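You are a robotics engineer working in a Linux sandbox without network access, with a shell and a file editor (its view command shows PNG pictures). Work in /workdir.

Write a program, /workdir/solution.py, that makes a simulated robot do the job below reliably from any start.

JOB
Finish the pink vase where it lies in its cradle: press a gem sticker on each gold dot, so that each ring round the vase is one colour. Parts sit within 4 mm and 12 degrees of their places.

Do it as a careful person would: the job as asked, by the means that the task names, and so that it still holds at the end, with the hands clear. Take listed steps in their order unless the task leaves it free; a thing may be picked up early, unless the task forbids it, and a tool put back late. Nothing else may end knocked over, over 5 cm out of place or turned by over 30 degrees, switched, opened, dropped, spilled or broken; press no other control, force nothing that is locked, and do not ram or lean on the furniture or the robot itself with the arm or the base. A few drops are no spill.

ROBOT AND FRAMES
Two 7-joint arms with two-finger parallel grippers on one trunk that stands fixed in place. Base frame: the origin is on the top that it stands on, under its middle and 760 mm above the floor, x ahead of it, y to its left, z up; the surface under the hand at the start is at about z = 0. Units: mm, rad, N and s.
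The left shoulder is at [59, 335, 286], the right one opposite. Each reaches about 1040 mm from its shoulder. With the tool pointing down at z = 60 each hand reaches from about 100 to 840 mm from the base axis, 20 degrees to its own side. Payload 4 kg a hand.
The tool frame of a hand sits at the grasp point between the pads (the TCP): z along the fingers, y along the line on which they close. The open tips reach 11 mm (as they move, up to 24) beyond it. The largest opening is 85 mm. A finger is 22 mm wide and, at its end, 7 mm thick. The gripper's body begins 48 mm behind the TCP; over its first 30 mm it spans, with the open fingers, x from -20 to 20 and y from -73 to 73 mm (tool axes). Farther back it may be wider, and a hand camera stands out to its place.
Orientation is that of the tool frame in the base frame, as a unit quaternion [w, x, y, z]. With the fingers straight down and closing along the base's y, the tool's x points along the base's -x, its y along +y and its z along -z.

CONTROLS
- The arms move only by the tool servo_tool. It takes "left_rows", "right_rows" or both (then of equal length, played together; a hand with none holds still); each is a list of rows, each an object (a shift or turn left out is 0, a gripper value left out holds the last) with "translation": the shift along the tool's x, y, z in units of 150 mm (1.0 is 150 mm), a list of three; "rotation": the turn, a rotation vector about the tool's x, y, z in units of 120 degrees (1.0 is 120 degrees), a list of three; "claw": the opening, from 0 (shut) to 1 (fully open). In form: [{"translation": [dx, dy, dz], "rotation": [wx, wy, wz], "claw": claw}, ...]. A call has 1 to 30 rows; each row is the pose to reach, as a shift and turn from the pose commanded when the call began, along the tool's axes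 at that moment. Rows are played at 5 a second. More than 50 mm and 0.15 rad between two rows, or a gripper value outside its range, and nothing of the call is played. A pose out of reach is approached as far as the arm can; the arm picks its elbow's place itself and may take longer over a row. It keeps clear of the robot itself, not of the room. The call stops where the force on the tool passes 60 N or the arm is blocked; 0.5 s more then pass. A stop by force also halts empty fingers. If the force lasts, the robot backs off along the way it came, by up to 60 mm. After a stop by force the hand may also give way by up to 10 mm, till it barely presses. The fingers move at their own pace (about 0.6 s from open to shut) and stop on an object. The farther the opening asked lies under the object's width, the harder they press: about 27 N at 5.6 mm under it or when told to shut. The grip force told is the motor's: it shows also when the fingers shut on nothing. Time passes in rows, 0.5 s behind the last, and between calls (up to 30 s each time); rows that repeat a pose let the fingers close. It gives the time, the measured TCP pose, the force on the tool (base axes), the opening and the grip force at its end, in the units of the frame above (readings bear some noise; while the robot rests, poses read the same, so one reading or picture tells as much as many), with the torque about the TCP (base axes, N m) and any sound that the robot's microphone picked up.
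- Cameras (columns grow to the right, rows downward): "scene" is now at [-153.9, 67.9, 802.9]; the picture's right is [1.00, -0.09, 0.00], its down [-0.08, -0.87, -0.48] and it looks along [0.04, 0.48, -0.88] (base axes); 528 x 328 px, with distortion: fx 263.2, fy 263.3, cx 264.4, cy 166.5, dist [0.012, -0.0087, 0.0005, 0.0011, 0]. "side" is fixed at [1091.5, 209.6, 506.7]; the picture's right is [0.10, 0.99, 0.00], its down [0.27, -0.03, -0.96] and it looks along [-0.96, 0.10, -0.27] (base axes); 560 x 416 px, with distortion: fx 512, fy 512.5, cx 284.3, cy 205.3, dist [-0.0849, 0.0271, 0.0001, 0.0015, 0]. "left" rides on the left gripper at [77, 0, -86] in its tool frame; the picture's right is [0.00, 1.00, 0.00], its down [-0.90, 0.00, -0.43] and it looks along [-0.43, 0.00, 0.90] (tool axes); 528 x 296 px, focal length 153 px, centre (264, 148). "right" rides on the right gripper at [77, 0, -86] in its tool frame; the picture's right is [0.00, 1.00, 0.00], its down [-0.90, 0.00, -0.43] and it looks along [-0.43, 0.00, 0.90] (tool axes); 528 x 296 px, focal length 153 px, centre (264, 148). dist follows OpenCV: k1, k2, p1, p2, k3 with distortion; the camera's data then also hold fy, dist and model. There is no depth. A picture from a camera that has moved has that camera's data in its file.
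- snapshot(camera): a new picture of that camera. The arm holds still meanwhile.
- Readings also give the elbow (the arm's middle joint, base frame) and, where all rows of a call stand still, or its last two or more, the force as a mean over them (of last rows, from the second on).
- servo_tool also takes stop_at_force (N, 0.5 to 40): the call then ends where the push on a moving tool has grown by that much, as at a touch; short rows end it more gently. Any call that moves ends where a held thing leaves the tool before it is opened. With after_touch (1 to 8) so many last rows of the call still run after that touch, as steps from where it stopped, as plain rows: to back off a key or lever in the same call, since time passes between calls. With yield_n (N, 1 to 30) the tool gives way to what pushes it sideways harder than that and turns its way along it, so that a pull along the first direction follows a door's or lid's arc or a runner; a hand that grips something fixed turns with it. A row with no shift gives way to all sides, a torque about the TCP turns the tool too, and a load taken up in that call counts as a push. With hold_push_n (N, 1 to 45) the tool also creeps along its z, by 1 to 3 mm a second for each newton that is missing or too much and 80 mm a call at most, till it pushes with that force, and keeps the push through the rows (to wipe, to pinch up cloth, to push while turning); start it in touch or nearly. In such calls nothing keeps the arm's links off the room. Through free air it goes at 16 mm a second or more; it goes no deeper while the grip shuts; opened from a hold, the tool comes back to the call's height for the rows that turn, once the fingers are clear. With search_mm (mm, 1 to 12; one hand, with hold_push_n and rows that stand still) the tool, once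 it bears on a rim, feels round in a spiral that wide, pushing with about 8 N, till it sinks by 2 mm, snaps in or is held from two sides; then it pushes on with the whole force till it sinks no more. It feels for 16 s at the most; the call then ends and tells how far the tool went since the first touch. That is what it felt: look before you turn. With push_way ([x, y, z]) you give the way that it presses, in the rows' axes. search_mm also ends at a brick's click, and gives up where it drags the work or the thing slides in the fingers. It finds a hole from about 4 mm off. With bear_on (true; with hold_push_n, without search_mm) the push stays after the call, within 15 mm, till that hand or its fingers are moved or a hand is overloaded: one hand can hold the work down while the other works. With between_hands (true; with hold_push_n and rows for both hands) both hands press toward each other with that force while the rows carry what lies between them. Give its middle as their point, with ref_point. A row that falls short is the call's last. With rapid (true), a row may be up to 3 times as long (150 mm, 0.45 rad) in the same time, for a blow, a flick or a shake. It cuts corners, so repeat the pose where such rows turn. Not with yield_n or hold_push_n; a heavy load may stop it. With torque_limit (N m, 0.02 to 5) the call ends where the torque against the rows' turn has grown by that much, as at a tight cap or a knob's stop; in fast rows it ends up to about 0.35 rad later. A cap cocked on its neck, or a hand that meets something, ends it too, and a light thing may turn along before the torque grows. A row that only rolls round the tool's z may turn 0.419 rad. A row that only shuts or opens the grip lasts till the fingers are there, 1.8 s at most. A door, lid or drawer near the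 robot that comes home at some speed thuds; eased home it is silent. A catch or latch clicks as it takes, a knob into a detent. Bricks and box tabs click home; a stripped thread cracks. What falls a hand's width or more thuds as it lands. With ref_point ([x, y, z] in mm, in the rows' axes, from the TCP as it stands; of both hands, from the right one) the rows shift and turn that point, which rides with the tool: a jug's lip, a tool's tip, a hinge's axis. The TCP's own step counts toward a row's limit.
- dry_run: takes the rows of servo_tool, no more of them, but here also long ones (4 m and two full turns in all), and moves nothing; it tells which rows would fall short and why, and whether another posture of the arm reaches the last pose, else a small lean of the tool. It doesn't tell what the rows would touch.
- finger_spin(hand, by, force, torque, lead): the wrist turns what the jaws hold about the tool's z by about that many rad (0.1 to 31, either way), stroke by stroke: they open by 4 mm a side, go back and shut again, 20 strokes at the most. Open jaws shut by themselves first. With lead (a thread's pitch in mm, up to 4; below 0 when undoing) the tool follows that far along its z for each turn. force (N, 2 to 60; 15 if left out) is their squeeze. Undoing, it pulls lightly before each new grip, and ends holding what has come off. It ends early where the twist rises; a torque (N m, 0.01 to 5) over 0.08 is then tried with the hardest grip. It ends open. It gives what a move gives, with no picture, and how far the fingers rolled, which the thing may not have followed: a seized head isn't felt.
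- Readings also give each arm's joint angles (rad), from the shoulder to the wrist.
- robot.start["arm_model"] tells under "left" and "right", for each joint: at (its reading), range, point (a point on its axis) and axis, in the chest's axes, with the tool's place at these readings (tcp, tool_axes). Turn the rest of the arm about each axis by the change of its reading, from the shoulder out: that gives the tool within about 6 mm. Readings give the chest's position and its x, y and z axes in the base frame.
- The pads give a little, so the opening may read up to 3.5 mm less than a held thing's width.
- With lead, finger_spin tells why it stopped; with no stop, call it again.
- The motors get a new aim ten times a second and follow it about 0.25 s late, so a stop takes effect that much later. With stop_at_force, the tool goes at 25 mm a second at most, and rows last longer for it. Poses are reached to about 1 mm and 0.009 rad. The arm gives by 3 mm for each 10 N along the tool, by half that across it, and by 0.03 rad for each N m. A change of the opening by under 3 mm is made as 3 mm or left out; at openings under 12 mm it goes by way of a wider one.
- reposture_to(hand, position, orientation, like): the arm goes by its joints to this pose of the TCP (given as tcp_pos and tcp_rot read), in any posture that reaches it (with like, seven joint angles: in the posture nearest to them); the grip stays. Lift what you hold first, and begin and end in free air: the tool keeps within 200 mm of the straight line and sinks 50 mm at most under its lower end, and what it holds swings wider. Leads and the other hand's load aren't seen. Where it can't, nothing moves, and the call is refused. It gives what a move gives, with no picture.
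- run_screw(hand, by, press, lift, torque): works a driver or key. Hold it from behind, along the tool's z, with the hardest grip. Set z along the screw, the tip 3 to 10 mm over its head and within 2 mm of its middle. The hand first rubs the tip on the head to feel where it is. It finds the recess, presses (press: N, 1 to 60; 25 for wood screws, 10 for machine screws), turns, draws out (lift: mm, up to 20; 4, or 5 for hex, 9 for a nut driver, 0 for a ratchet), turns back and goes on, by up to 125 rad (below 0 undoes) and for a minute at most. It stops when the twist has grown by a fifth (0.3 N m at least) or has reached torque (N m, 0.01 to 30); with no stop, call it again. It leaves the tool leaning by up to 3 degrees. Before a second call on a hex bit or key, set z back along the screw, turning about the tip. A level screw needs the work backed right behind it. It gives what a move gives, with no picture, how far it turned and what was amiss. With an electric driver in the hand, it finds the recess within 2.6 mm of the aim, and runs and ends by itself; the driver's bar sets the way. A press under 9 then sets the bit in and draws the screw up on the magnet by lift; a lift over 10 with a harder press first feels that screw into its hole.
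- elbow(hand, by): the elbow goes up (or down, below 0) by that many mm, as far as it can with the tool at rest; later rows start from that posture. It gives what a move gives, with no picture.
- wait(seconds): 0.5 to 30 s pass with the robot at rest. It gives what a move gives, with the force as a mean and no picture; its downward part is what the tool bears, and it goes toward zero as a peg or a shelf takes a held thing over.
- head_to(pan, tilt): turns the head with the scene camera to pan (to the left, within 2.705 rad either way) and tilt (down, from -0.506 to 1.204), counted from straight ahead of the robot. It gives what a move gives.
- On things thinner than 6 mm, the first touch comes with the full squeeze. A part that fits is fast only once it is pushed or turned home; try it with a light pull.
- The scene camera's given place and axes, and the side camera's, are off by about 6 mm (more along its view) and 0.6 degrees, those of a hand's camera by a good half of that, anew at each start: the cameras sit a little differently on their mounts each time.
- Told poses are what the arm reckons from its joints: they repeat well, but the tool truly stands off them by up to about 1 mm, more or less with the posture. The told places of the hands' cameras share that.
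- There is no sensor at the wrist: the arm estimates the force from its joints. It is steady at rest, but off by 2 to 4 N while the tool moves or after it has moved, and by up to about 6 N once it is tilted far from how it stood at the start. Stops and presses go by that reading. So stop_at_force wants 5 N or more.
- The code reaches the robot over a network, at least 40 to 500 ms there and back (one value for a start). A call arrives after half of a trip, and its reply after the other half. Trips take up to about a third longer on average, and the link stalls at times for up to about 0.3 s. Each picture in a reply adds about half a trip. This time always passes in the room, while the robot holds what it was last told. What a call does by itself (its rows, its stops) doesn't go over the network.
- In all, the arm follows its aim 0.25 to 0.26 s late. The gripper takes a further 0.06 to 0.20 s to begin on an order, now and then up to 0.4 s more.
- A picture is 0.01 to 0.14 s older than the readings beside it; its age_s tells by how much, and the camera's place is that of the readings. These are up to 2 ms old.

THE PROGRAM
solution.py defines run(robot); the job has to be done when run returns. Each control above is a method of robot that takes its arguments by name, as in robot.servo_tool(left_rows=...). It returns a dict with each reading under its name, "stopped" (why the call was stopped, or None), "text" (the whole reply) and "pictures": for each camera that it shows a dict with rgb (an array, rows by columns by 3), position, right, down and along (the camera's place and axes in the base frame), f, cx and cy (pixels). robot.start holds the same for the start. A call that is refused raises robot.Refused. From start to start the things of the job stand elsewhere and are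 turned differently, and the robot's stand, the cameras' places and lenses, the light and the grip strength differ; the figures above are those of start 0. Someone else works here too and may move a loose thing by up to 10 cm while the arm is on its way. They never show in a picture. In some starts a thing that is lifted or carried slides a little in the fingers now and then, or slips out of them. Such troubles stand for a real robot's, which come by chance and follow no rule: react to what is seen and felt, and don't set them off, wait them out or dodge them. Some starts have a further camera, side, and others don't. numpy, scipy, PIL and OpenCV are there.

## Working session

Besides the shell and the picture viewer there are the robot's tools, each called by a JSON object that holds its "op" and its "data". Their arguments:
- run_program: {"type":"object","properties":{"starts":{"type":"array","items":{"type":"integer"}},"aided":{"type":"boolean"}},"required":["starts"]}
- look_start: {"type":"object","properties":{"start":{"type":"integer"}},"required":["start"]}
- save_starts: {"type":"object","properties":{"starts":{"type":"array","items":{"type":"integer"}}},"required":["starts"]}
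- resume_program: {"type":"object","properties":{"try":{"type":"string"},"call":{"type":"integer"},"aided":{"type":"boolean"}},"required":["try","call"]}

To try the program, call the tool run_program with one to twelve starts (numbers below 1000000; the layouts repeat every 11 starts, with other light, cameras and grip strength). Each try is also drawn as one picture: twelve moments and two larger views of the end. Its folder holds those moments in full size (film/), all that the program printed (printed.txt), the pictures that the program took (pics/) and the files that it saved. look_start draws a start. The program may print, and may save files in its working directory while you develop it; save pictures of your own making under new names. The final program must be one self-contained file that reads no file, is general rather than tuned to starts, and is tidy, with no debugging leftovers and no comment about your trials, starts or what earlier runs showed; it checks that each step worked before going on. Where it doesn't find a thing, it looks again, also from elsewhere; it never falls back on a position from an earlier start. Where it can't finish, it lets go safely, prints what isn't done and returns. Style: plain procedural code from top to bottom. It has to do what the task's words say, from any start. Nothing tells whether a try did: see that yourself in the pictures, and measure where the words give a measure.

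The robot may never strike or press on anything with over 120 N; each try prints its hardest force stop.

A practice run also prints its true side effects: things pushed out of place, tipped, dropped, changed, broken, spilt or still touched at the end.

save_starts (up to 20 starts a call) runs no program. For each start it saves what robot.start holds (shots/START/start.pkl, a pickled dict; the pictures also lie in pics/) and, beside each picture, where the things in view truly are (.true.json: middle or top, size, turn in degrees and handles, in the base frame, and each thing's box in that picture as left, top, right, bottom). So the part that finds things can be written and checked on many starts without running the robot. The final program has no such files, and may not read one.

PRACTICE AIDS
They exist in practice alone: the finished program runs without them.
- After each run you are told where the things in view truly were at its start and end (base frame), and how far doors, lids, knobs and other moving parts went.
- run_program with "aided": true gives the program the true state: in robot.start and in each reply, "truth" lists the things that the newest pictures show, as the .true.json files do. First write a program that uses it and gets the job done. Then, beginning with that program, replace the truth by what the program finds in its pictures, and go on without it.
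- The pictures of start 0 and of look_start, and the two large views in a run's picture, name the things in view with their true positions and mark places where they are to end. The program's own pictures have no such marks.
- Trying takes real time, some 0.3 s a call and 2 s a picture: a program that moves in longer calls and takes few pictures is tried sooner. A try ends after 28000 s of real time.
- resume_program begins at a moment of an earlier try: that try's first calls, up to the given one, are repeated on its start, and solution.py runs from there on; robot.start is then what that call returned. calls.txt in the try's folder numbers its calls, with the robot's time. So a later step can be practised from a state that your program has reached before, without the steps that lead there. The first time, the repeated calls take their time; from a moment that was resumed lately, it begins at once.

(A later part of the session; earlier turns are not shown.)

{"op": "run_program", "data": {"starts": [129,132,135,10,128,113,137,138,139,140,141,142], "aided": true}}

```text
start 129: the program ran to its end; ended at 828 s after 435 calls; force stops 0; side effects: none; picture: runs/033_start129/film.png
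truly, at the start (base frame, mm): gem sticker middle [101.0, -705.0, 14.0], turned 89.0 degrees; gem sticker middle [55.0, -197.0, 14.0], turned 71.0 degrees; gem sticker middle [100.0, -755.0, 14.0], turned 89.0 degrees; gem sticker middle [71.0, -150.0, 14.0], turned 71.0 degrees; gem sticker middle [7.0, -703.0, 14.0], turned 89.0 degrees; gem sticker middle [10.0, -181.0, 14.0], turned 71.0 degrees; gem sticker middle [6.0, -753.0, 14.0], turned 89.0 degrees; gem sticker middle [99.0, -212.0, 14.0], turned 71.0 degrees; gem sticker middle [115.0, -165.0, 14.0], turned 71.0 degrees; gem sticker middle [53.0, -754.0, 14.0], turned 89.0 degrees; gem sticker middle [54.0, -704.0, 14.0], turned 89.0 degrees
truly, at the end (base frame, mm): gem sticker middle [-3.0, -576.0, 108.0], turned 75.0 degrees; gem sticker middle [-3.0, -457.0, 108.0], turned -73.0 degrees; gem sticker middle [-3.0, -480.0, 108.0], turned 76.0 degrees; gem sticker middle [-3.0, -505.0, 108.0], turned -76.0 degrees; gem sticker middle [-3.0, -529.0, 108.0], turned 104.0 degrees; gem sticker middle [-3.0, -552.0, 108.0], turned -163.0 degrees; gem sticker middle [-3.0, -434.0, 108.0], turned 100.0 degrees; gem sticker middle [33.0, -576.0, 108.0], turned -109.0 degrees; gem sticker middle [34.0, -552.0, 108.0], turned -93.0 degrees; gem sticker middle [33.0, -529.0, 108.0], turned 71.0 degrees; gem sticker middle [34.0, -506.0, 108.0], turned 74.0 degrees; pink vase middle [15.0, -505.0, 60.0], turned 90.0 degrees; sticker tile middle [53.0, -729.0, 5.0], turned 89.0 degrees; marbled cradle middle [15.0, -505.0, 22.0], turned 90.0 degrees
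truly, parts that move: tripod leg turns from 0 (shut) to 62 (open) degrees: -0 at the start, -0 to -0 on the way, -0 at the end; tripod leg turns from 0 (shut) to 62 (open) degrees: -0 at the start, -0 to -0 on the way, -0 at the end; tripod leg turns from 0 (shut) to 62 (open) degrees: -0 at the start, -0 to -0 on the way, -0 at the end; tripod leg turns from 0 (shut) to 62 (open) degrees: -0 at the start, -0 to -0 on the way, -0 at the end
Done: each gold dot has its gem.

start 132: the program ran to its end; ended at 741 s after 447 calls; force stops 0; side effects: none; picture: runs/033_start132/film.png
truly, at the start (base frame, mm): gem sticker middle [5.0, 717.0, 14.0], turned -98.0 degrees; gem sticker middle [54.0, 210.0, 14.0], turned -65.0 degrees; gem sticker middle [12.0, 766.0, 14.0], turned -98.0 degrees; gem sticker middle [75.0, 164.0, 14.0], turned -65.0 degrees; gem sticker middle [98.0, 704.0, 14.0], turned -98.0 degrees; gem sticker middle [97.0, 229.0, 14.0], turned -65.0 degrees; gem sticker middle [105.0, 754.0, 14.0], turned -98.0 degrees; gem sticker middle [11.0, 190.0, 14.0], turned -65.0 degrees; gem sticker middle [32.0, 144.0, 14.0], turned -65.0 degrees; gem sticker middle [58.0, 760.0, 14.0], turned -98.0 degrees; gem sticker middle [52.0, 710.0, 14.0], turned -98.0 degrees; table tripod middle [264.0, 84.0, 67.0], turned 8.0 degrees; tripod leg middle [336.0, 94.0, 26.0], turned to -0.0 degrees (shut 0.0, open 62.0); medium vase middle [429.0, 388.0, 96.0], turned -90.0 degrees; tripod leg middle [237.0, 18.0, 26.0], turned to -0.0 degrees (shut 0.0, open 62.0); tall vase middle [394.0, 297.0, 113.0], turned -90.0 degrees
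truly, at the end (base frame, mm): gem sticker middle [104.0, 435.0, 108.0], turned -104.0 degrees; gem sticker middle [104.0, 553.0, 108.0], turned 76.0 degrees; gem sticker middle [68.0, 528.0, 108.0], turned -104.0 degrees; gem sticker middle [67.0, 505.0, 108.0], turned 77.0 degrees; gem sticker middle [103.0, 483.0, 108.0], turned -93.0 degrees; gem sticker middle [104.0, 458.0, 108.0], turned 99.0 degrees; gem sticker middle [104.0, 576.0, 108.0], turned -93.0 degrees; gem sticker middle [67.0, 575.0, 108.0], turned 179.0 degrees; gem sticker middle [67.0, 553.0, 108.0], turned 69.0 degrees; gem sticker middle [104.0, 530.0, 108.0], turned -103.0 degrees; gem sticker middle [103.0, 505.0, 108.0], turned -105.0 degrees; pink vase middle [85.0, 505.0, 60.0], turned -90.0 degrees; polishing cloth middle [278.0, 683.0, 1.0], its own corners [[171.0, 780.0, 1.0], [179.0, 582.0, 1.0], [378.0, 590.0, 1.0], [370.0, 787.0, 1.0]], 100% lying open; marbled cradle middle [85.0, 505.0, 22.0], turned -90.0 degrees; sticker tile middle [57.0, 735.0, 5.0], turned -98.0 degrees; medium vase middle [429.0, 388.0, 96.0], turned -90.0 degrees
truly, parts that move: tripod leg turns from 0 (shut) to 62 (open) degrees: -0 at the start, -0 to -0 on the way, -0 at the end; tripod leg turns from 0 (shut) to 62 (open) degrees: -0 at the start, -0 to -0 on the way, -0 at the end; tripod leg turns from 0 (shut) to 62 (open) degrees: -0 at the start, -0 to -0 on the way, -0 at the end; loaded glue stick slides from 0 (shut) to 95 (open) mm: 0 at the start, 0 to 0 on the way, 0 at the end; tripod leg turns from 0 (shut) to 62 (open) degrees: -0 at the start, -0 to -0 on the way, -0 at the end
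Done: each gold dot has its gem.

start 135: the program ran to its end; ended at 733 s after 458 calls; force stops 0; side effects: none; picture: runs/033_start135/film.png
truly, at the start (base frame, mm): gem sticker middle [33.0, 725.0, 14.0], turned -99.0 degrees; gem sticker middle [48.0, 189.0, 14.0], turned -53.0 degrees; gem sticker middle [41.0, 774.0, 14.0], turned -99.0 degrees; gem sticker middle [78.0, 149.0, 14.0], turned -53.0 degrees; gem sticker middle [126.0, 710.0, 14.0], turned -99.0 degrees; gem sticker middle [85.0, 217.0, 14.0], turned -53.0 degrees; gem sticker middle [134.0, 759.0, 14.0], turned -99.0 degrees; gem sticker middle [10.0, 160.0, 14.0], turned -53.0 degrees; gem sticker middle [40.0, 120.0, 14.0], turned -53.0 degrees; gem sticker middle [88.0, 767.0, 14.0], turned -99.0 degrees; gem sticker middle [80.0, 717.0, 14.0], turned -99.0 degrees; table tripod middle [264.0, 84.0, 67.0], turned 8.0 degrees; medium vase middle [429.0, 388.0, 96.0], turned -90.0 degrees; tripod leg middle [336.0, 94.0, 26.0], turned to -0.0 degrees (shut 0.0, open 62.0); tall vase middle [394.0, 297.0, 113.0], turned -90.0 degrees; tripod leg middle [237.0, 18.0, 26.0], turned to -0.0 degrees (shut 0.0, open 62.0)
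truly, at the end (base frame, mm): gem sticker middle [103.0, 434.0, 108.0], turned -104.0 degrees; gem sticker middle [104.0, 551.0, 108.0], turned 76.0 degrees; gem sticker middle [103.0, 480.0, 108.0], turned -104.0 degrees; gem sticker middle [103.0, 504.0, 108.0], turned 105.0 degrees; gem sticker middle [67.0, 527.0, 108.0], turned -88.0 degrees; gem sticker middle [67.0, 551.0, 108.0], turned 103.0 degrees; gem sticker middle [67.0, 574.0, 108.0], turned -89.0 degrees; gem sticker middle [103.0, 575.0, 108.0], turned -164.0 degrees; gem sticker middle [103.0, 458.0, 108.0], turned 56.0 degrees; gem sticker middle [103.0, 529.0, 108.0], turned -104.0 degrees; gem sticker middle [67.0, 504.0, 108.0], turned -105.0 degrees; pink vase middle [85.0, 505.0, 60.0], turned -90.0 degrees; polishing cloth middle [278.0, 683.0, 1.0], its own corners [[171.0, 780.0, 1.0], [179.0, 582.0, 1.0], [378.0, 590.0, 1.0], [370.0, 787.0, 1.0]], 100% lying open; marbled cradle middle [85.0, 505.0, 22.0], turned -90.0 degrees; sticker tile middle [84.0, 742.0, 5.0], turned -99.0 degrees; medium vase middle [429.0, 388.0, 96.0], turned -90.0 degrees
truly, parts that move: tripod leg turns from 0 (shut) to 62 (open) degrees: -0 at the start, -0 to -0 on the way, -0 at the end; tripod leg turns from 0 (shut) to 62 (open) degrees: -0 at the start, -0 to -0 on the way, -0 at the end; loaded glue stick slides from 0 (shut) to 95 (open) mm: 0 at the start, 0 to 0 on the way, 0 at the end; tripod leg turns from 0 (shut) to 62 (open) degrees: -0 at the start, -0 to -0 on the way, -0 at the end; wire stand turns from 0 (shut) to 100 (open) degrees: -0 at the start, -0 to -0 on the way, -0 at the end; tripod leg turns from 0 (shut) to 62 (open) degrees: -0 at the start, -0 to -0 on the way, -0 at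 the end
Done: each gold dot has its gem.

start 10: the program ran to its end; ended at 736 s after 460 calls; force stops 0; side effects: none; picture: runs/033_start10/film.png
truly, at the start (base frame, mm): gem sticker middle [-14.0, 719.0, 14.0], turned -99.0 degrees; gem sticker middle [112.0, 212.0, 14.0], turned -121.0 degrees; gem sticker middle [-6.0, 769.0, 14.0], turned -99.0 degrees; gem sticker middle [86.0, 170.0, 14.0], turned -121.0 degrees; gem sticker middle [79.0, 705.0, 14.0], turned -99.0 degrees; gem sticker middle [152.0, 188.0, 14.0], turned -121.0 degrees; gem sticker middle [87.0, 754.0, 14.0], turned -99.0 degrees; gem sticker middle [72.0, 237.0, 14.0], turned -121.0 degrees; gem sticker middle [46.0, 194.0, 14.0], turned -121.0 degrees; gem sticker middle [41.0, 761.0, 14.0], turned -99.0 degrees; gem sticker middle [33.0, 712.0, 14.0], turned -99.0 degrees; table tripod middle [264.0, 84.0, 67.0], turned 8.0 degrees; medium vase middle [429.0, 388.0, 96.0], turned -90.0 degrees; tripod leg middle [336.0, 94.0, 26.0], turned to -0.0 degrees (shut 0.0, open 62.0); tall vase middle [394.0, 297.0, 113.0], turned -90.0 degrees; tripod leg middle [237.0, 18.0, 26.0], turned to -0.0 degrees (shut 0.0, open 62.0)
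truly, at the end (base frame, mm): gem sticker middle [104.0, 435.0, 108.0], turned -104.0 degrees; gem sticker middle [104.0, 552.0, 108.0], turned 40.0 degrees; gem sticker middle [67.0, 529.0, 108.0], turned -105.0 degrees; gem sticker middle [67.0, 505.0, 108.0], turned 41.0 degrees; gem sticker middle [103.0, 482.0, 108.0], turned -103.0 degrees; gem sticker middle [103.0, 460.0, 108.0], turned 20.0 degrees; gem sticker middle [67.0, 575.0, 108.0], turned -97.0 degrees; gem sticker middle [103.0, 576.0, 108.0], turned 47.0 degrees; gem sticker middle [67.0, 551.0, 108.0], turned 16.0 degrees; gem sticker middle [104.0, 528.0, 108.0], turned -104.0 degrees; gem sticker middle [104.0, 503.0, 108.0], turned -100.0 degrees; pink vase middle [85.0, 505.0, 60.0], turned -90.0 degrees; polishing cloth middle [278.0, 683.0, 1.0], its own corners [[171.0, 780.0, 1.0], [179.0, 582.0, 1.0], [378.0, 590.0, 1.0], [370.0, 787.0, 1.0]], 100% lying open; marbled cradle middle [85.0, 505.0, 22.0], turned -90.0 degrees; sticker tile middle [37.0, 737.0, 5.0], turned -99.0 degrees; medium vase middle [429.0, 388.0, 96.0], turned -90.0 degrees
truly, parts that move: tripod leg turns from 0 (shut) to 62 (open) degrees: -0 at the start, -0 to -0 on the way, -0 at the end; tripod leg turns from 0 (shut) to 62 (open) degrees: -0 at the start, -0 to -0 on the way, -0 at the end; tripod leg turns from 0 (shut) to 62 (open) degrees: -0 at the start, -0 to -0 on the way, -0 at the end; loaded glue stick slides from 0 (shut) to 95 (open) mm: 0 at the start, 0 to 0 on the way, 0 at the end; tripod leg turns from 0 (shut) to 62 (open) degrees: -0 at the start, -0 to -0 on the way, -0 at the end
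Done: each gold dot has its gem.

start 128: the program ran to its end; ended at 1322 s after 759 calls; force stops 4, the hardest at 81 N; side effects: none; picture: runs/033_start128/film.png
truly, at the start (base frame, mm): gem sticker middle [29.0, 708.0, 14.0], turned -96.0 degrees; gem sticker middle [46.0, 238.0, 14.0], turned -87.0 degrees; gem sticker middle [35.0, 757.0, 14.0], turned -96.0 degrees; gem sticker middle [48.0, 188.0, 14.0], turned -87.0 degrees; gem sticker middle [123.0, 697.0, 14.0], turned -96.0 degrees; gem sticker middle [93.0, 240.0, 14.0], turned -87.0 degrees; gem sticker middle [-1.0, 235.0, 14.0], turned -87.0 degrees; gem sticker middle [1.0, 185.0, 14.0], turned -87.0 degrees; gem sticker middle [82.0, 752.0, 14.0], turned -96.0 degrees; gem sticker middle [76.0, 703.0, 14.0], turned -96.0 degrees; table tripod middle [264.0, 84.0, 67.0], turned 8.0 degrees; medium vase middle [429.0, 388.0, 96.0], turned -90.0 degrees; tripod leg middle [336.0, 94.0, 26.0], turned to -0.0 degrees (shut 0.0, open 62.0); tripod leg middle [237.0, 18.0, 26.0], turned to -0.0 degrees (shut 0.0, open 62.0); tall vase middle [394.0, 297.0, 113.0], turned -90.0 degrees; tripod leg middle [221.0, 141.0, 26.0], turned to -0.0 degrees (shut 0.0, open 62.0)
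truly, at the end (base frame, mm): gem sticker middle [104.0, 434.0, 108.0], turned -105.0 degrees; gem sticker middle [104.0, 550.0, 108.0], turned 142.0 degrees; gem sticker middle [67.0, 528.0, 108.0], turned -104.0 degrees; gem sticker middle [67.0, 504.0, 108.0], turned 46.0 degrees; gem sticker middle [104.0, 481.0, 108.0], turned -86.0 degrees; gem sticker middle [67.0, 550.0, 108.0], turned 75.0 degrees; gem sticker middle [67.0, 575.0, 108.0], turned -86.0 degrees; gem sticker middle [103.0, 575.0, 108.0], turned 132.0 degrees; gem sticker middle [104.0, 458.0, 108.0], turned 139.0 degrees; gem sticker middle [104.0, 527.0, 107.0], turned -104.0 degrees; gem sticker middle [117.0, 501.0, 99.0], turned -113.0 degrees; pink vase middle [85.0, 505.0, 60.0], turned -90.0 degrees; polishing cloth middle [278.0, 683.0, 1.0], its own corners [[171.0, 780.0, 1.0], [179.0, 582.0, 1.0], [378.0, 590.0, 1.0], [370.0, 787.0, 1.0]], 100% lying open; marbled cradle middle [85.0, 505.0, 22.0], turned -90.0 degrees; sticker tile middle [79.0, 727.0, 5.0], turned -96.0 degrees; medium vase middle [426.0, 385.0, 96.0], turned -97.0 degrees
truly, parts that move: tripod leg turns from 0 (shut) to 62 (open) degrees: -0 at the start, -0 to -0 on the way, -0 at the end; tripod leg turns from 0 (shut) to 62 (open) degrees: -0 at the start, -0 to -0 on the way, -0 at the end; tripod leg turns from 0 (shut) to 62 (open) degrees: -0 at the start, -0 to -0 on the way, -0 at the end; loaded glue stick slides from 0 (shut) to 95 (open) mm: 0 at the start, 0 to 0 on the way, 0 at the end; tripod leg turns from 0 (shut) to 62 (open) degrees: -0 at the start, -0 to -0 on the way, -0 at the end; outlet switch turns from -12 (shut) to 12 (open) degrees: 12 at the start, 12 to 12 on the way, 12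 at the end
Looking again: the arm was stopped: stopped in row 12 (left hand): the force on the tool passed its limit at 60 N (the readings are from after the stop); the commanded pose is now the measured one.
Looking again: the arm was stopped: stopped in row 12 (left hand): the force on the tool passed its limit at 60 N (the readings are from after the stop); the commanded pose is now the measured one.
Looking again: the arm was stopped: stopped in row 12 (left hand): the force on the tool passed its limit at 81 N (the readings are from after the stop); the commanded pose is now the measured one.
Looking again: the arm was stopped: stopped in row 2 (left hand): the force on the tool passed its limit at 62 N (the readings are from after the stop); the commanded pose is now the measured one.
Not done: 1 gold dots are still bare.

start 113: the program ran to its end; ended at 857 s after 480 calls; force stops 0; side effects: none; picture: runs/033_start113/film.png
truly, at the start (base frame, mm): gem sticker middle [33.0, 725.0, 14.0], turned -99.0 degrees; gem sticker middle [48.0, 189.0, 14.0], turned -53.0 degrees; gem sticker middle [41.0, 774.0, 14.0], turned -99.0 degrees; gem sticker middle [78.0, 149.0, 14.0], turned -53.0 degrees; gem sticker middle [126.0, 710.0, 14.0], turned -99.0 degrees; gem sticker middle [85.0, 217.0, 14.0], turned -53.0 degrees; gem sticker middle [134.0, 759.0, 14.0], turned -99.0 degrees; gem sticker middle [10.0, 160.0, 14.0], turned -53.0 degrees; gem sticker middle [40.0, 120.0, 14.0], turned -53.0 degrees; gem sticker middle [88.0, 767.0, 14.0], turned -99.0 degrees; gem sticker middle [80.0, 717.0, 14.0], turned -99.0 degrees; table tripod middle [264.0, 84.0, 67.0], turned 8.0 degrees; medium vase middle [429.0, 388.0,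 96.0], turned -90.0 degrees; tripod leg middle [336.0, 94.0, 26.0], turned to -0.0 degrees (shut 0.0, open 62.0); tripod leg middle [237.0, 18.0, 26.0], turned to -0.0 degrees (shut 0.0, open 62.0); loaded glue stick middle [728.0, 385.0, 207.0], slid to 0.0 (shut 0.0, open 95.0)
truly, at the end (base frame, mm): gem sticker middle [107.0, 434.0, 106.0], turned -103.0 degrees; gem sticker middle [104.0, 457.0, 108.0], turned 84.0 degrees; gem sticker middle [67.0, 527.0, 108.0], turned -105.0 degrees; gem sticker middle [104.0, 506.0, 108.0], turned 103.0 degrees; gem sticker middle [104.0, 528.0, 108.0], turned -88.0 degrees; gem sticker middle [104.0, 551.0, 107.0], turned 104.0 degrees; gem sticker middle [67.0, 575.0, 108.0], turned -89.0 degrees; gem sticker middle [104.0, 574.0, 108.0], turned -163.0 degrees; gem sticker middle [67.0, 551.0, 108.0], turned 47.0 degrees; gem sticker middle [104.0, 481.0, 108.0], turned -97.0 degrees; gem sticker middle [67.0, 504.0, 108.0], turned -104.0 degrees; pink vase middle [85.0, 505.0, 60.0], turned -90.0 degrees; polishing cloth middle [278.0, 683.0, 1.0], its own corners [[171.0, 780.0, 1.0], [179.0, 582.0, 1.0], [378.0, 590.0, 1.0], [370.0, 787.0, 1.0]], 100% lying open; marbled cradle middle [85.0, 505.0, 22.0], turned -90.0 degrees; sticker tile middle [85.0, 742.0, 5.0], turned -99.0 degrees; medium vase middle [429.0, 388.0, 96.0], turned -90.0 degrees
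truly, parts that move: tripod leg turns from 0 (shut) to 62 (open) degrees: -0 at the start, -0 to -0 on the way, -0 at the end; tripod leg turns from 0 (shut) to 62 (open) degrees: -0 at the start, -0 to -0 on the way, -0 at the end; loaded glue stick slides from 0 (shut) to 95 (open) mm: 0 at the start, 0 to 0 on the way, 0 at the end; tripod leg turns from 0 (shut) to 62 (open) degrees: -0 at the start, -0 to -0 on the way, -0 at the end; tripod leg turns from 0 (shut) to 62 (open) degrees: -0 at the start, -0 to -0 on the way, -0 at the end
Done: each gold dot has its gem.

start 137: the program ran to its end; ended at 763 s after 545 calls; force stops 0; side effects: none; picture: runs/033_start137/film.png
truly, at the start (base frame, mm): gem sticker middle [147.0, -720.0, 14.0], turned 90.0 degrees; gem sticker middle [37.0, -212.0, 14.0], turned 69.0 degrees; gem sticker middle [147.0, -770.0, 14.0], turned 90.0 degrees; gem sticker middle [55.0, -166.0, 14.0], turned 69.0 degrees; gem sticker middle [53.0, -719.0, 14.0], turned 90.0 degrees; gem sticker middle [-7.0, -196.0, 14.0], turned 69.0 degrees; gem sticker middle [53.0, -769.0, 14.0], turned 90.0 degrees; gem sticker middle [81.0, -229.0, 14.0], turned 69.0 degrees; gem sticker middle [99.0, -182.0, 14.0], turned 69.0 degrees; gem sticker middle [100.0, -769.0, 14.0], turned 90.0 degrees; gem sticker middle [100.0, -719.0, 14.0], turned 90.0 degrees
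truly, at the end (base frame, mm): gem sticker middle [-3.0, -435.0, 108.0], turned 76.0 degrees; gem sticker middle [-3.0, -553.0, 108.0], turned -76.0 degrees; gem sticker middle [-4.0, -530.0, 107.0], turned 76.0 degrees; gem sticker middle [33.0, -505.0, 108.0], turned -77.0 degrees; gem sticker middle [33.0, -530.0, 108.0], turned 93.0 degrees; gem sticker middle [-3.0, -458.0, 108.0], turned -162.0 degrees; gem sticker middle [-3.0, -576.0, 108.0], turned 92.0 degrees; gem sticker middle [33.0, -576.0, 108.0], turned -78.0 degrees; gem sticker middle [33.0, -553.0, 108.0], turned -98.0 degrees; gem sticker middle [-3.0, -483.0, 108.0], turned 82.0 degrees; gem sticker middle [-3.0, -506.0, 108.0], turned 82.0 degrees; pink vase middle [15.0, -505.0, 60.0], turned 90.0 degrees; sticker tile middle [100.0, -744.0, 5.0], turned 90.0 degrees; marbled cradle middle [15.0, -505.0, 22.0], turned 90.0 degrees
truly, parts that move: tripod leg turns from 0 (shut) to 62 (open) degrees: -0 at the start, -0 to -0 on the way, -0 at the end; tripod leg turns from 0 (shut) to 62 (open) degrees: -0 at the start, -0 to -0 on the way, -0 at the end; tripod leg turns from 0 (shut) to 62 (open) degrees: -0 at the start, -0 to -0 on the way, -0 at the end; tripod leg turns from 0 (shut) to 62 (open) degrees: -0 at the start, -0 to -0 on the way, -0 at the end
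Done: each gold dot has its gem.

start 138: the program ran to its end; ended at 654 s after 434 calls; force stops 0; side effects: none; picture: runs/033_start138/film.png
truly, at the start (base frame, mm): gem sticker middle [20.0, 706.0, 14.0], turned -94.0 degrees; gem sticker middle [96.0, 220.0, 14.0], turned -102.0 degrees; gem sticker middle [23.0, 756.0, 14.0], turned -94.0 degrees; gem sticker middle [85.0, 171.0, 14.0], turned -102.0 degrees; gem sticker middle [113.0, 700.0, 14.0], turned -94.0 degrees; gem sticker middle [142.0, 210.0, 14.0], turned -102.0 degrees; gem sticker middle [117.0, 750.0, 14.0], turned -94.0 degrees; gem sticker middle [50.0, 230.0, 14.0], turned -102.0 degrees; gem sticker middle [39.0, 181.0, 14.0], turned -102.0 degrees; gem sticker middle [70.0, 753.0, 14.0], turned -94.0 degrees; gem sticker middle [66.0, 703.0, 14.0], turned -94.0 degrees; gem dish middle [455.0, 700.0, 12.0], turned -90.0 degrees; medium vase middle [429.0, 388.0, 96.0], turned -90.0 degrees; outlet switch middle [590.0, 761.0, 39.0], turned to 12.0 degrees (shut -12.0, open 12.0); polishing cloth middle [278.0, 683.0, 1.0], its own corners [[171.0, 780.0, 1.0], [179.0, 582.0, 1.0], [378.0, 590.0, 1.0], [370.0, 787.0, 1.0]], 100% lying open; table tripod middle [264.0, 84.0, 67.0], turned 8.0 degrees
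truly, at the end (base frame, mm): gem sticker middle [103.0, 576.0, 108.0], turned -104.0 degrees; gem sticker middle [67.0, 551.0, 108.0], turned 64.0 degrees; gem sticker middle [103.0, 482.0, 108.0], turned -103.0 degrees; gem sticker middle [67.0, 503.0, 108.0], turned 52.0 degrees; gem sticker middle [67.0, 530.0, 108.0], turned -78.0 degrees; gem sticker middle [104.0, 551.0, 108.0], turned 47.0 degrees; gem sticker middle [67.0, 575.0, 108.0], turned -82.0 degrees; gem sticker middle [103.0, 433.0, 108.0], turned 47.0 degrees; gem sticker middle [104.0, 457.0, 108.0], turned 47.0 degrees; gem sticker middle [104.0, 528.0, 108.0], turned -95.0 degrees; gem sticker middle [104.0, 506.0, 108.0], turned -100.0 degrees; pink vase middle [85.0, 505.0, 60.0], turned -90.0 degrees; polishing cloth middle [278.0, 683.0, 1.0], its own corners [[171.0, 780.0, 1.0], [179.0, 582.0, 1.0], [378.0, 590.0, 1.0], [370.0, 787.0, 1.0]], 100% lying open; marbled cradle middle [85.0, 505.0, 22.0], turned -90.0 degrees; sticker tile middle [68.0, 728.0, 5.0], turned -94.0 degrees; medium vase middle [429.0, 388.0, 96.0], turned -90.0 degrees
truly, parts that move: outlet switch turns from -12 (shut) to 12 (open) degrees: 12 at the start, 12 to 12 on the way, 12 at the end; loaded glue stick slides from 0 (shut) to 95 (open) mm: 0 at the start, 0 to 0 on the way, 0 at the end; tripod leg turns from 0 (shut) to 62 (open) degrees: -0 at the start, -0 to -0 on the way, -0 at the end; tripod leg turns from 0 (shut) to 62 (open) degrees: -0 at the start, -0 to -0 on the way, -0 at the end; tripod leg turns from 0 (shut) to 62 (open) degrees: -0 at the start, -0 to -0 on the way, -0 at the end; tripod leg turns from 0 (shut) to 62 (open) degrees: -0 at the start, -0 to -0 on the way, -0 at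 the end
Done: each gold dot has its gem.

start 139: the program ran to its end; ended at 645 s after 455 calls; force stops 0; side effects: none; picture: runs/033_start139/film.png
truly, at the start (base frame, mm): gem sticker middle [29.0, 708.0, 14.0], turned -96.0 degrees; gem sticker middle [46.0, 238.0, 14.0], turned -87.0 degrees; gem sticker middle [35.0, 757.0, 14.0], turned -96.0 degrees; gem sticker middle [48.0, 188.0, 14.0], turned -87.0 degrees; gem sticker middle [123.0, 697.0, 14.0], turned -96.0 degrees; gem sticker middle [93.0, 240.0, 14.0], turned -87.0 degrees; gem sticker middle [128.0, 747.0, 14.0], turned -96.0 degrees; gem sticker middle [-1.0, 235.0, 14.0], turned -87.0 degrees; gem sticker middle [1.0, 185.0, 14.0], turned -87.0 degrees; gem sticker middle [82.0, 752.0, 14.0], turned -96.0 degrees; gem sticker middle [76.0, 703.0, 14.0], turned -96.0 degrees; medium vase middle [429.0, 388.0, 96.0], turned -90.0 degrees; table tripod middle [264.0, 84.0, 67.0], turned 8.0 degrees; tripod leg middle [336.0, 94.0, 26.0], turned to -0.0 degrees (shut 0.0, open 62.0); tall vase middle [394.0, 297.0, 113.0], turned -90.0 degrees; tripod leg middle [237.0, 18.0, 26.0], turned to -0.0 degrees (shut 0.0, open 62.0)
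truly, at the end (base frame, mm): gem sticker middle [66.0, 576.0, 108.0], turned -103.0 degrees; gem sticker middle [67.0, 551.0, 108.0], turned 143.0 degrees; gem sticker middle [103.0, 481.0, 108.0], turned -105.0 degrees; gem sticker middle [103.0, 506.0, 108.0], turned 48.0 degrees; gem sticker middle [103.0, 529.0, 108.0], turned -87.0 degrees; gem sticker middle [103.0, 552.0, 108.0], turned 76.0 degrees; gem sticker middle [104.0, 575.0, 108.0], turned -85.0 degrees; gem sticker middle [103.0, 434.0, 108.0], turned 132.0 degrees; gem sticker middle [103.0, 458.0, 108.0], turned 133.0 degrees; gem sticker middle [67.0, 529.0, 108.0], turned -97.0 degrees; gem sticker middle [67.0, 505.0, 108.0], turned -97.0 degrees; pink vase middle [85.0, 505.0, 60.0], turned -90.0 degrees; polishing cloth middle [278.0, 683.0, 1.0], its own corners [[171.0, 780.0, 1.0], [179.0, 582.0, 1.0], [378.0, 590.0, 1.0], [370.0, 787.0, 1.0]], 100% lying open; marbled cradle middle [85.0, 505.0, 22.0], turned -90.0 degrees; sticker tile middle [80.0, 727.0, 5.0], turned -97.0 degrees; medium vase middle [429.0, 388.0, 96.0], turned -90.0 degrees
truly, parts that move: tripod leg turns from 0 (shut) to 62 (open) degrees: -0 at the start, -0 to -0 on the way, -0 at the end; tripod leg turns from 0 (shut) to 62 (open) degrees: -0 at the start, -0 to -0 on the way, -0 at the end; loaded glue stick slides from 0 (shut) to 95 (open) mm: 0 at the start, 0 to 0 on the way, 0 at the end; tripod leg turns from 0 (shut) to 62 (open) degrees: -0 at the start, -0 to -0 on the way, -0 at the end; tripod leg turns from 0 (shut) to 62 (open) degrees: -0 at the start, -0 to -0 on the way, -0 at the end
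Done: each gold dot has its gem.

start 140: the program ran to its end; ended at 769 s after 468 calls; force stops 0; side effects: none; picture: runs/033_start140/film.png
truly, at the start (base frame, mm): gem sticker middle [101.0, -705.0, 14.0], turned 89.0 degrees; gem sticker middle [55.0, -197.0, 14.0], turned 71.0 degrees; gem sticker middle [100.0, -755.0, 14.0], turned 89.0 degrees; gem sticker middle [71.0, -150.0, 14.0], turned 71.0 degrees; gem sticker middle [7.0, -703.0, 14.0], turned 89.0 degrees; gem sticker middle [10.0, -181.0, 14.0], turned 71.0 degrees; gem sticker middle [6.0, -753.0, 14.0], turned 89.0 degrees; gem sticker middle [99.0, -212.0, 14.0], turned 71.0 degrees; gem sticker middle [115.0, -165.0, 14.0], turned 71.0 degrees; gem sticker middle [53.0, -754.0, 14.0], turned 89.0 degrees; gem sticker middle [54.0, -704.0, 14.0], turned 89.0 degrees
truly, at the end (base frame, mm): gem sticker middle [-3.0, -436.0, 108.0], turned 76.0 degrees; gem sticker middle [-3.0, -551.0, 108.0], turned -74.0 degrees; gem sticker middle [34.0, -528.0, 108.0], turned 80.0 degrees; gem sticker middle [33.0, -504.0, 108.0], turned -63.0 degrees; gem sticker middle [-4.0, -528.0, 108.0], turned 101.0 degrees; gem sticker middle [33.0, -551.0, 108.0], turned -163.0 degrees; gem sticker middle [-4.0, -575.0, 108.0], turned 99.0 degrees; gem sticker middle [33.0, -575.0, 108.0], turned -91.0 degrees; gem sticker middle [-4.0, -458.0, 108.0], turned -93.0 degrees; gem sticker middle [-3.0, -481.0, 108.0], turned 89.0 degrees; gem sticker middle [-3.0, -505.0, 108.0], turned 87.0 degrees; pink vase middle [15.0, -505.0, 60.0], turned 90.0 degrees; sticker tile middle [54.0, -729.0, 5.0], turned 89.0 degrees; marbled cradle middle [15.0, -505.0, 22.0], turned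 90.0 degrees
truly, parts that move: tripod leg turns from 0 (shut) to 62 (open) degrees: -0 at the start, -0 to -0 on the way, -0 at the end; tripod leg turns from 0 (shut) to 62 (open) degrees: -0 at the start, -0 to -0 on the way, -0 at the end; tripod leg turns from 0 (shut) to 62 (open) degrees: -0 at the start, -0 to -0 on the way, -0 at the end; tripod leg turns from 0 (shut) to 62 (open) degrees: -0 at the start, -0 to -0 on the way, -0 at the end
Done: each gold dot has its gem.

start 141: the program ran to its end; ended at 649 s after 447 calls; force stops 0; side effects: none; picture: runs/033_start141/film.png
truly, at the start (base frame, mm): gem sticker middle [123.0, -721.0, 14.0], turned 90.0 degrees; gem sticker middle [67.0, -196.0, 14.0], turned 61.0 degrees; gem sticker middle [124.0, -771.0, 14.0], turned 90.0 degrees; gem sticker middle [92.0, -153.0, 14.0], turned 61.0 degrees; gem sticker middle [29.0, -721.0, 14.0], turned 90.0 degrees; gem sticker middle [26.0, -173.0, 14.0], turned 61.0 degrees; gem sticker middle [30.0, -771.0, 14.0], turned 90.0 degrees; gem sticker middle [108.0, -219.0, 14.0], turned 61.0 degrees; gem sticker middle [133.0, -176.0, 14.0], turned 61.0 degrees; gem sticker middle [77.0, -771.0, 14.0], turned 90.0 degrees; gem sticker middle [76.0, -721.0, 14.0], turned 90.0 degrees
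truly, at the end (base frame, mm): gem sticker middle [-3.0, -575.0, 108.0], turned 76.0 degrees; gem sticker middle [33.0, -552.0, 108.0], turned -82.0 degrees; gem sticker middle [-3.0, -483.0, 108.0], turned 77.0 degrees; gem sticker middle [34.0, -504.0, 108.0], turned -97.0 degrees; gem sticker middle [33.0, -529.0, 108.0], turned 99.0 degrees; gem sticker middle [-3.0, -458.0, 108.0], turned 163.0 degrees; gem sticker middle [33.0, -576.0, 108.0], turned 97.0 degrees; gem sticker middle [-3.0, -435.0, 108.0], turned -100.0 degrees; gem sticker middle [-4.0, -552.0, 108.0], turned -96.0 degrees; gem sticker middle [-3.0, -529.0, 108.0], turned 87.0 degrees; gem sticker middle [-4.0, -506.0, 107.0], turned 88.0 degrees; pink vase middle [15.0, -505.0, 60.0], turned 90.0 degrees; sticker tile middle [75.0, -746.0, 5.0], turned 90.0 degrees; marbled cradle middle [15.0, -505.0, 22.0], turned 90.0 degrees
truly, parts that move: tripod leg turns from 0 (shut) to 62 (open) degrees: -0 at the start, -0 to -0 on the way, -0 at the end; tripod leg turns from 0 (shut) to 62 (open) degrees: -0 at the start, -0 to -0 on the way, -0 at the end; tripod leg turns from 0 (shut) to 62 (open) degrees: -0 at the start, -0 to -0 on the way, -0 at the end; tripod leg turns from 0 (shut) to 62 (open) degrees: -0 at the start, -0 to -0 on the way, -0 at the end
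Done: each gold dot has its gem.

start 142: the program ran to its end; ended at 659 s after 448 calls; force stops 0; side effects: none; picture: runs/033_start142/film.png
truly, at the start (base frame, mm): gem sticker middle [-14.0, 719.0, 14.0], turned -99.0 degrees; gem sticker middle [112.0, 212.0, 14.0], turned -121.0 degrees; gem sticker middle [-6.0, 769.0, 14.0], turned -99.0 degrees; gem sticker middle [86.0, 170.0, 14.0], turned -121.0 degrees; gem sticker middle [79.0, 705.0, 14.0], turned -99.0 degrees; gem sticker middle [152.0, 188.0, 14.0], turned -121.0 degrees; gem sticker middle [87.0, 754.0, 14.0], turned -99.0 degrees; gem sticker middle [72.0, 237.0, 14.0], turned -121.0 degrees; gem sticker middle [46.0, 194.0, 14.0], turned -121.0 degrees; gem sticker middle [41.0, 761.0, 14.0], turned -99.0 degrees; gem sticker middle [33.0, 712.0, 14.0], turned -99.0 degrees; table tripod middle [264.0, 84.0, 67.0], turned 8.0 degrees; medium vase middle [429.0, 388.0, 96.0], turned -90.0 degrees; tripod leg middle [336.0, 94.0, 26.0], turned to -0.0 degrees (shut 0.0, open 62.0); gem dish middle [455.0, 700.0, 12.0], turned -90.0 degrees; tripod leg middle [237.0, 18.0, 26.0], turned to -0.0 degrees (shut 0.0, open 62.0)
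truly, at the end (base frame, mm): gem sticker middle [103.0, 434.0, 108.0], turned -104.0 degrees; gem sticker middle [67.0, 552.0, 108.0], turned 39.0 degrees; gem sticker middle [104.0, 481.0, 108.0], turned -103.0 degrees; gem sticker middle [67.0, 506.0, 108.0], turned 43.0 degrees; gem sticker middle [67.0, 528.0, 108.0], turned -102.0 degrees; gem sticker middle [103.0, 552.0, 108.0], turned 23.0 degrees; gem sticker middle [104.0, 576.0, 108.0], turned -100.0 degrees; gem sticker middle [67.0, 575.0, 108.0], turned 45.0 degrees; gem sticker middle [104.0, 458.0, 107.0], turned 16.0 degrees; gem sticker middle [103.0, 529.0, 108.0], turned -105.0 degrees; gem sticker middle [103.0, 506.0, 108.0], turned -104.0 degrees; pink vase middle [85.0, 505.0, 60.0], turned -90.0 degrees; polishing cloth middle [278.0, 683.0, 1.0], its own corners [[171.0, 780.0, 1.0], [179.0, 582.0, 1.0], [378.0, 590.0, 1.0], [370.0, 787.0, 1.0]], 100% lying open; marbled cradle middle [85.0, 505.0, 22.0], turned -90.0 degrees; sticker tile middle [37.0, 737.0, 5.0], turned -99.0 degrees; medium vase middle [429.0, 388.0, 96.0], turned -90.0 degrees
truly, parts that move: tripod leg turns from 0 (shut) to 62 (open) degrees: -0 at the start, -0 to -0 on the way, -0 at the end; tripod leg turns from 0 (shut) to 62 (open) degrees: -0 at the start, -0 to -0 on the way, -0 at the end; loaded glue stick slides from 0 (shut) to 95 (open) mm: 0 at the start, 0 to 0 on the way, 0 at the end; outlet switch turns from -12 (shut) to 12 (open) degrees: 12 at the start, 12 to 12 on the way, 12 at the end; tripod leg turns from 0 (shut) to 62 (open) degrees: -0 at the start, -0 to -0 on the way, -0 at the end; tripod leg turns from 0 (shut) to 62 (open) degrees: -0 at the start, -0 to -0 on the way, -0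 at the end
Done: each gold dot has its gem.
```

```bash
cd /workdir; grep -v "travel miss\|stops so far[^']*'\]$" runs/033_start128/log.txt | awk '$1>240' | grep -v " site \|settle\|POSTURE\|rough\|fine" | cut -c1-210 | head -90
```

```text
242 #23 push 7.0:6.8 0.2 0.1 0.2 0.3 0.3 0.3 0.3 1.2 3.5 3.7 6.7 -1.8:0.9
248 #24 released h 0.9 slide -0.3 true [ 0.5  -0.08  0.3 ]
251 #25 done -0.3 -1.0 2.80 true [ 0.5  -0.08  0.3 ]
251 #25 GEM [ 76.57 703.05   9.  ] [101.79 505.02 102.34]
255 #26 hover [-0.34 -0.5   0.  ] [0. 0.] 1.01 lean 20 true [ 0.2  -0.56 -0.35]
264 #26 push 3.0:2.8 0.0 -0.2 -0.1 1.4 2.8 5.0 -3.0:-0.8
267 #26 grip 20.0
270 #26 low to [ 86. 664.  80.] [-1.1  0.7  0.5  1.9 -0.3  1.   0.2]
273 #27 dot [-0.48 -0.49  0.2 ] held -1.0 1.79
285 #27 push 7.0:6.9 0.3 0.3 0.2 0.3 0.2 0.2 0.3 0.1 4.5 -0.2:0.9
290 #28 released h 0.9 slide -0.4 true [0.54 1.47 0.34]
293 #29 done -0.6 -0.9 1.50 true [0.54 1.47 0.34]
293 #29 GEM [ 47.   186.83   9.  ] [ 69.3  505.21 102.4 ]
303 #30 hover [0.92 0.41 0.  ] [0. 0.] 0.87 lean 26 true [ 0.55 -0.54 -0.35]
312 #30 push 3.0:3.2 -0.3 -0.3 -0.2 1.2 3.2 6.5 -3.0:-0.7
315 #30 grip 19.7
321 #30 low to [164. 344.  60.] [-0.2  0.6 -0.   2.4  0.   0.7 -0. ]
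327 #31 dot [-0.32 -0.4  -0.14] held 0.1 1.55
339 #31 push 7.0:7.0 -0.4 -0.1 -0.3 -0.4 -0.6 0.7 2.3 3.5 6.1 -0.2:1.6
344 #32 released h 1.6 slide -0.7 true [-0.41 -0.81  0.71]
347 #33 done -0.5 -1.9 1.53 true [-0.41 -0.81  0.71]
347 #33 GEM [ 81.98 752.6    9.  ] [102.   528.65 102.09]
352 #34 hover [-0.27 -0.1   0.  ] [-0.84 -0.54] 2.81 lean 20 true [-0.32 -0.49 -0.35]
360 #34 push 3.0:2.5 0.1 -0.3 -0.1 1.1 2.5 4.6 -3.0:-0.8
366 #34 grip 20.0
369 #34 low to [ 99. 664. 100.] [-0.9  0.7  0.6  1.8 -0.3  1.1  0.2]
372 #35 dot [-0.92 -0.86  0.39] held 1.1 2.83
384 #35 push 7.0:7.2 -0.2 -0.1 -0.2 -0.0 0.3 -0.1 0.8 3.3 6.5 -0.2:1.6
390 #36 released h 1.6 slide -5.3 true [-5.01 -1.77  0.59]
396 #37 grip 19.1
400 #38 dot [-0.79 -0.79  0.33] held -1.6 2.69
412 #38 push 7.0:6.8 -0.5 -0.4 -0.4 -0.3 -0.5 -0.6 -0.5 2.5 2.6 6.3 -1.0:1.2
418 #39 released h 1.2 slide -0.0 true [-0.4  -0.86  0.87]
421 #40 done -0.5 -1.2 2.80 true [-0.4  -0.86  0.87]
421 #40 GEM [ 35.12 757.95   9.  ] [ 69.36 528.86 102.16]
426 #41 hover [ 0.2  -0.08  0.  ] [-0.84 -0.54] 2.81 lean 20 true [ 0.38 -0.84 -0.35]
434 #41 push 3.0:2.8 -0.6 -0.6 -0.2 0.8 2.4 4.6 -3.0:-1.0
441 #41 grip 19.7
444 #41 low to [ 39. 667. 100.] [-1.4  0.7  0.6  1.8 -0.4  1.2  0.6]
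447 #42 dot [-0.54 -0.94 -0.23] held -1.2 2.92
459 #42 push 7.0:7.1 0.1 -0.0 0.0 0.7 0.7 0.6 0.4 2.3 4.4 -0.2:1.5
464 #43 released h 1.5 slide -0.1 true [-0.69  0.07  0.95]
468 #44 done -0.0 -1.1 2.79 true [-0.69  0.07  0.95]
468 #44 GEM [ 45.15 237.4    9.  ] [102.05 552.41 102.2 ]
478 #45 hover [-0.52  0.49  0.  ] [-0.74  0.68] 2.66 lean 36 true [ 0.71 -1.17 -0.35]
486 #45 push 3.0:2.7 0.0 0.1 0.0 2.4 4.1 -2.0:-0.8
489 #45 grip 20.0
495 #45 low to [164. 344.  60.] [-0.3  0.6 -0.2  2.4  0.1  0.7 -0.2]
501 #46 dot [-0.71 -1.08  0.3 ] held 1.1 2.62
514 #46 push 7.0:6.8 -0.4 -0.4 -0.3 -0.4 -0.2 -0.1 -0.1 1.5 3.6 6.3 -1.0:0.9
519 #47 released h 0.9 slide -0.0 true [ 0.6  -1.32  0.37]
522 #48 done 0.0 -1.8 2.58 true [ 0.6  -1.32  0.37]
522 #48 GEM [ 92.16 239.71   9.  ] [ 69.52 552.57 102.3 ]
530 #49 hover [0.06 0.24 0.  ] [-0.75  0.66] 2.55 lean 32 true [ 0.75  0.21 -0.35]
538 #49 push 3.0:3.3 0.3 0.5 0.4 2.6 4.3 -2.0:-0.6
541 #49 grip 19.7
546 #49 low to [164. 345.  60.] [-0.4  0.6 -0.3  2.4  0.2  0.7 -0.3]
552 #50 dot [-0.47 -0.99 -0.2 ] held 3.3 2.57
562 #50 push 7.0:6.8 -0.5 -0.4 -1.0 -1.0 -1.2 -0.7 2.2 6.0 0.6:2.6
568 #51 released h 2.6 slide -0.5 true [-0.41 -2.59  0.87]
571 #52 done -0.3 -3.1 2.65 true [-0.41 -2.59  0.87]
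577 #53 grip 19.7
580 #54 dot [-0.23 -0.89 -0.1 ] held -0.7 2.62
592 #54 push 7.0:7.0 0.0 -0.3 -0.4 -0.1 -0.3 -0.3 0.1 2.7 5.9 -0.2:1.6
597 #55 released h 1.6 slide 0.2 true [-0.15 -2.69  0.87]
600 #56 done 0.3 -3.3 2.67 true [-0.15 -2.69  0.87]
610 #57 grip 19.7
614 #58 dot [-0.07 -0.83 -0.03] held -1.3 2.63
626 #58 push 7.0:6.7 -0.2 -0.3 -0.1 0.4 0.4 0.3 0.7 2.8 4.9 -0.2:1.0
631 #59 released h 1.0 slide -0.0 true [ 0.02 -1.75  0.87]
634 #60 done 0.3 -2.2 2.69 true [ 0.02 -1.75  0.87]
634 #60 GEM [128.85 747.26   9.  ] [ 69.64 576.32 102.24]
638 #61 hover [-0.37 -0.5   0.  ] [0.58 0.82] 2.76 lean 20 true [ 0.51  0.16 -0.35]
647 #61 push 3.0:2.4 0.1 0.4 0.2 1.6 2.7 5.0 -3.0:-0.9
654 #61 grip 20.0
657 #61 low to [ 83. 653. 115.] [-1.5  0.6  0.2  1.9 -0.3  1.1  0.4]
660 #62 dot [-0.51 -1.2  -0.21] held -0.2 2.69
673 #62 push 7.0:6.4 -0.1 -0.0 0.1 0.2 -0.1 -0.6 0.3 0.3 3.2 6.2 -1.0:1.2
678 #63 released h 1.2 slide 0.1 true [-0.35 -0.13  0.98]
681 #64 done 0.1 -1.0 2.64 true [-0.35 -0.13  0.98]
681 #64 GEM [ -2.16 235.3    9.  ] [102.11 576.26 102.45]
694 #65 hover [0.94 0.56 0.  ] [0.57 0.82] 2.61 lean 28 true [ 0.04 -0.26 -0.35]
702 #65 push 3.0:2.9 -0.2 -0.1 -0.5 0.5 2.7 5.9 -3.0:-0.9
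709 #65 grip 19.7
716 #65 low to [164. 346.  60.] [ 0.2  0.6  0.4  2.5 -0.3  0.7  0.4]
724 #66 dot [-0.14 -0.91  0.06] held 0.0 2.70
737 #66 push 7.0:7.4 -0.1 0.5 0.4 0.4 0.5 0.5 0.6 1.3 3.6 5.4 -1.0:1.3
742 #67 released h 1.3 slide 0.1 true [ 1.16 -0.35  0.11]
745 #68 done 0.3 -0.9 2.55 true [ 1.16 -0.35  0.11]
789 #76 spot [ 29.41 708.03   9.  ]
```

```bash
cd /workdir; grep -v "travel miss" runs/033_start113/log.txt | awk '$1>80 && $1<330' | grep -v " site \|POSTURE\|rough\|fine\| gem " | cut -c1-190 | head -70; for d in runs/033_*; do grep -H "TROUBLE\|thud\|left the tool\|out of reach" $d/log.txt | cut -c6-170; done | grep -v start128; python dev/t17.py 033
```

```text
98 #13 GEM [ 32.81 723.96   9.  ] [100.65 433.85 103.25]
116 #14 hover [0.03 0.15 0.  ] [0.55 0.84] 2.73 lean 20 true [-0.22  0.88 -0.35]
126 #14 push 3.0:3.0 -0.1 0.3 0.4 0.4 2.7 5.4 -3.0:-0.9
133 #14 settle 0.6 1.3 -0.4
134 #14 grip 19.6
138 #14 low to [ 54. 658.  83.] [-1.2  0.7  0.6  1.9 -0.3  1.   0.2]
142 #15 dot [ 0.45  0.38 -0.18] held 0.7 2.73
158 #15 push 7.0:7.3 0.4 0.4 -0.6 -0.4 -0.6 -1.0 -0.9 -0.9 3.1 5.8 -1.0:0.9
164 #16 released h 0.9 slide -2.5 true [-3.08 -0.22  0.12]
168 #17 done -2.6 -0.4 2.61 true [-3.08 -0.22  0.12]
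168 #17 GEM [ 47.08 189.08   9.  ] [100.79 457.46 103.28]
178 #18 hover [ 0.15 -0.16  0.  ] [-0.76  0.65] 2.33 lean 26 true [ 0.64  0.43 -0.35]
189 #18 push 3.0:2.9 -0.2 -0.1 -0.1 1.3 3.6 6.7 -3.0:-0.7
190 #18 settle 0.8 0.8 0.1
192 #18 grip 19.9
199 #18 low to [164. 342.  60.] [-0.1  0.6 -0.   2.4  0.   0.7 -0. ]
205 #19 dot [-0.84  0.1   0.34] held 0.7 2.41
222 #19 push 7.0:7.4 -0.0 0.1 0.3 0.5 0.5 0.1 0.2 1.2 3.8 3.9 6.9 -1.8:0.5
228 #20 released h 0.5 slide -0.2 true [-1.2  -0.56 -0.15]
232 #21 done -0.7 -1.2 2.53 true [-1.2  -0.56 -0.15]
232 #21 GEM [ 86.98 765.58   9.  ] [100.98 480.86 103.04]
238 #22 hover [0.18 0.47 0.  ] [-0.85 -0.52] 2.72 lean 20 true [-0.78  1.   -0.35]
248 #22 push 3.0:2.9 -0.1 -0.1 -0.4 -0.2 2.0 4.4 -3.0:-1.2
254 #22 settle 0.3 0.1 0.6
256 #22 grip 19.9
260 #22 low to [101. 657.  99.] [-1.   0.7  0.5  1.9 -0.2  1.1  0.1]
264 #23 dot [-1.02 -0.23  0.42] held 0.2 2.74
280 #23 push 7.0:6.8 0.1 0.3 0.1 -0.1 -0.2 -0.3 0.3 0.2 2.2 4.7 -1.0:1.0
286 #24 released h 1.0 slide -0.4 true [-1.1   0.37  0.  ]
290 #25 done -0.8 0.1 2.75 true [-1.1   0.37  0.  ]
290 #25 GEM [ 79.02 716.69   9.  ] [ 68.93 504.47 103.  ]
295 #26 hover [ 0.36 -0.21  0.  ] [0. 0.] 1.02 lean 20 true [-0.59  0.55 -0.35]
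305 #26 push 3.0:2.8 0.0 0.3 0.2 1.3 3.2 5.4 -3.0:-1.0
311 #26 settle 0.5 0.1 0.7
313 #26 grip 19.9
317 #26 low to [ 69. 654.  90.] [-1.3  0.6  0.4  1.9 -0.4  1.1  0.5]
320 #27 dot [-0.93 -1.13 -0.39] held 0.5 1.55
033_start10/log.txt:424 #38 TEXT ['stopped in row 2 (left hand): the held thing left the tool; the commanded pose is now the measured one']Traceback (most recent call last):
  File "/workdir/dev/t17.py", line 14, in <module>
    rows.append([int(f.split('start')[1][:3]),first,inner,hs<1.7,lean,hov[0],hov[1],t[0],t[1],m[0],m[1],m[2],np.sign(g[4])*np.sign(g[3]-(85 if g[4]>0 else 15))]); first=False
                 ~~~^^^^^^^^^^^^^^^^^^^^^^^^^
ValueError: invalid literal for int() with base 10: '10/'
```

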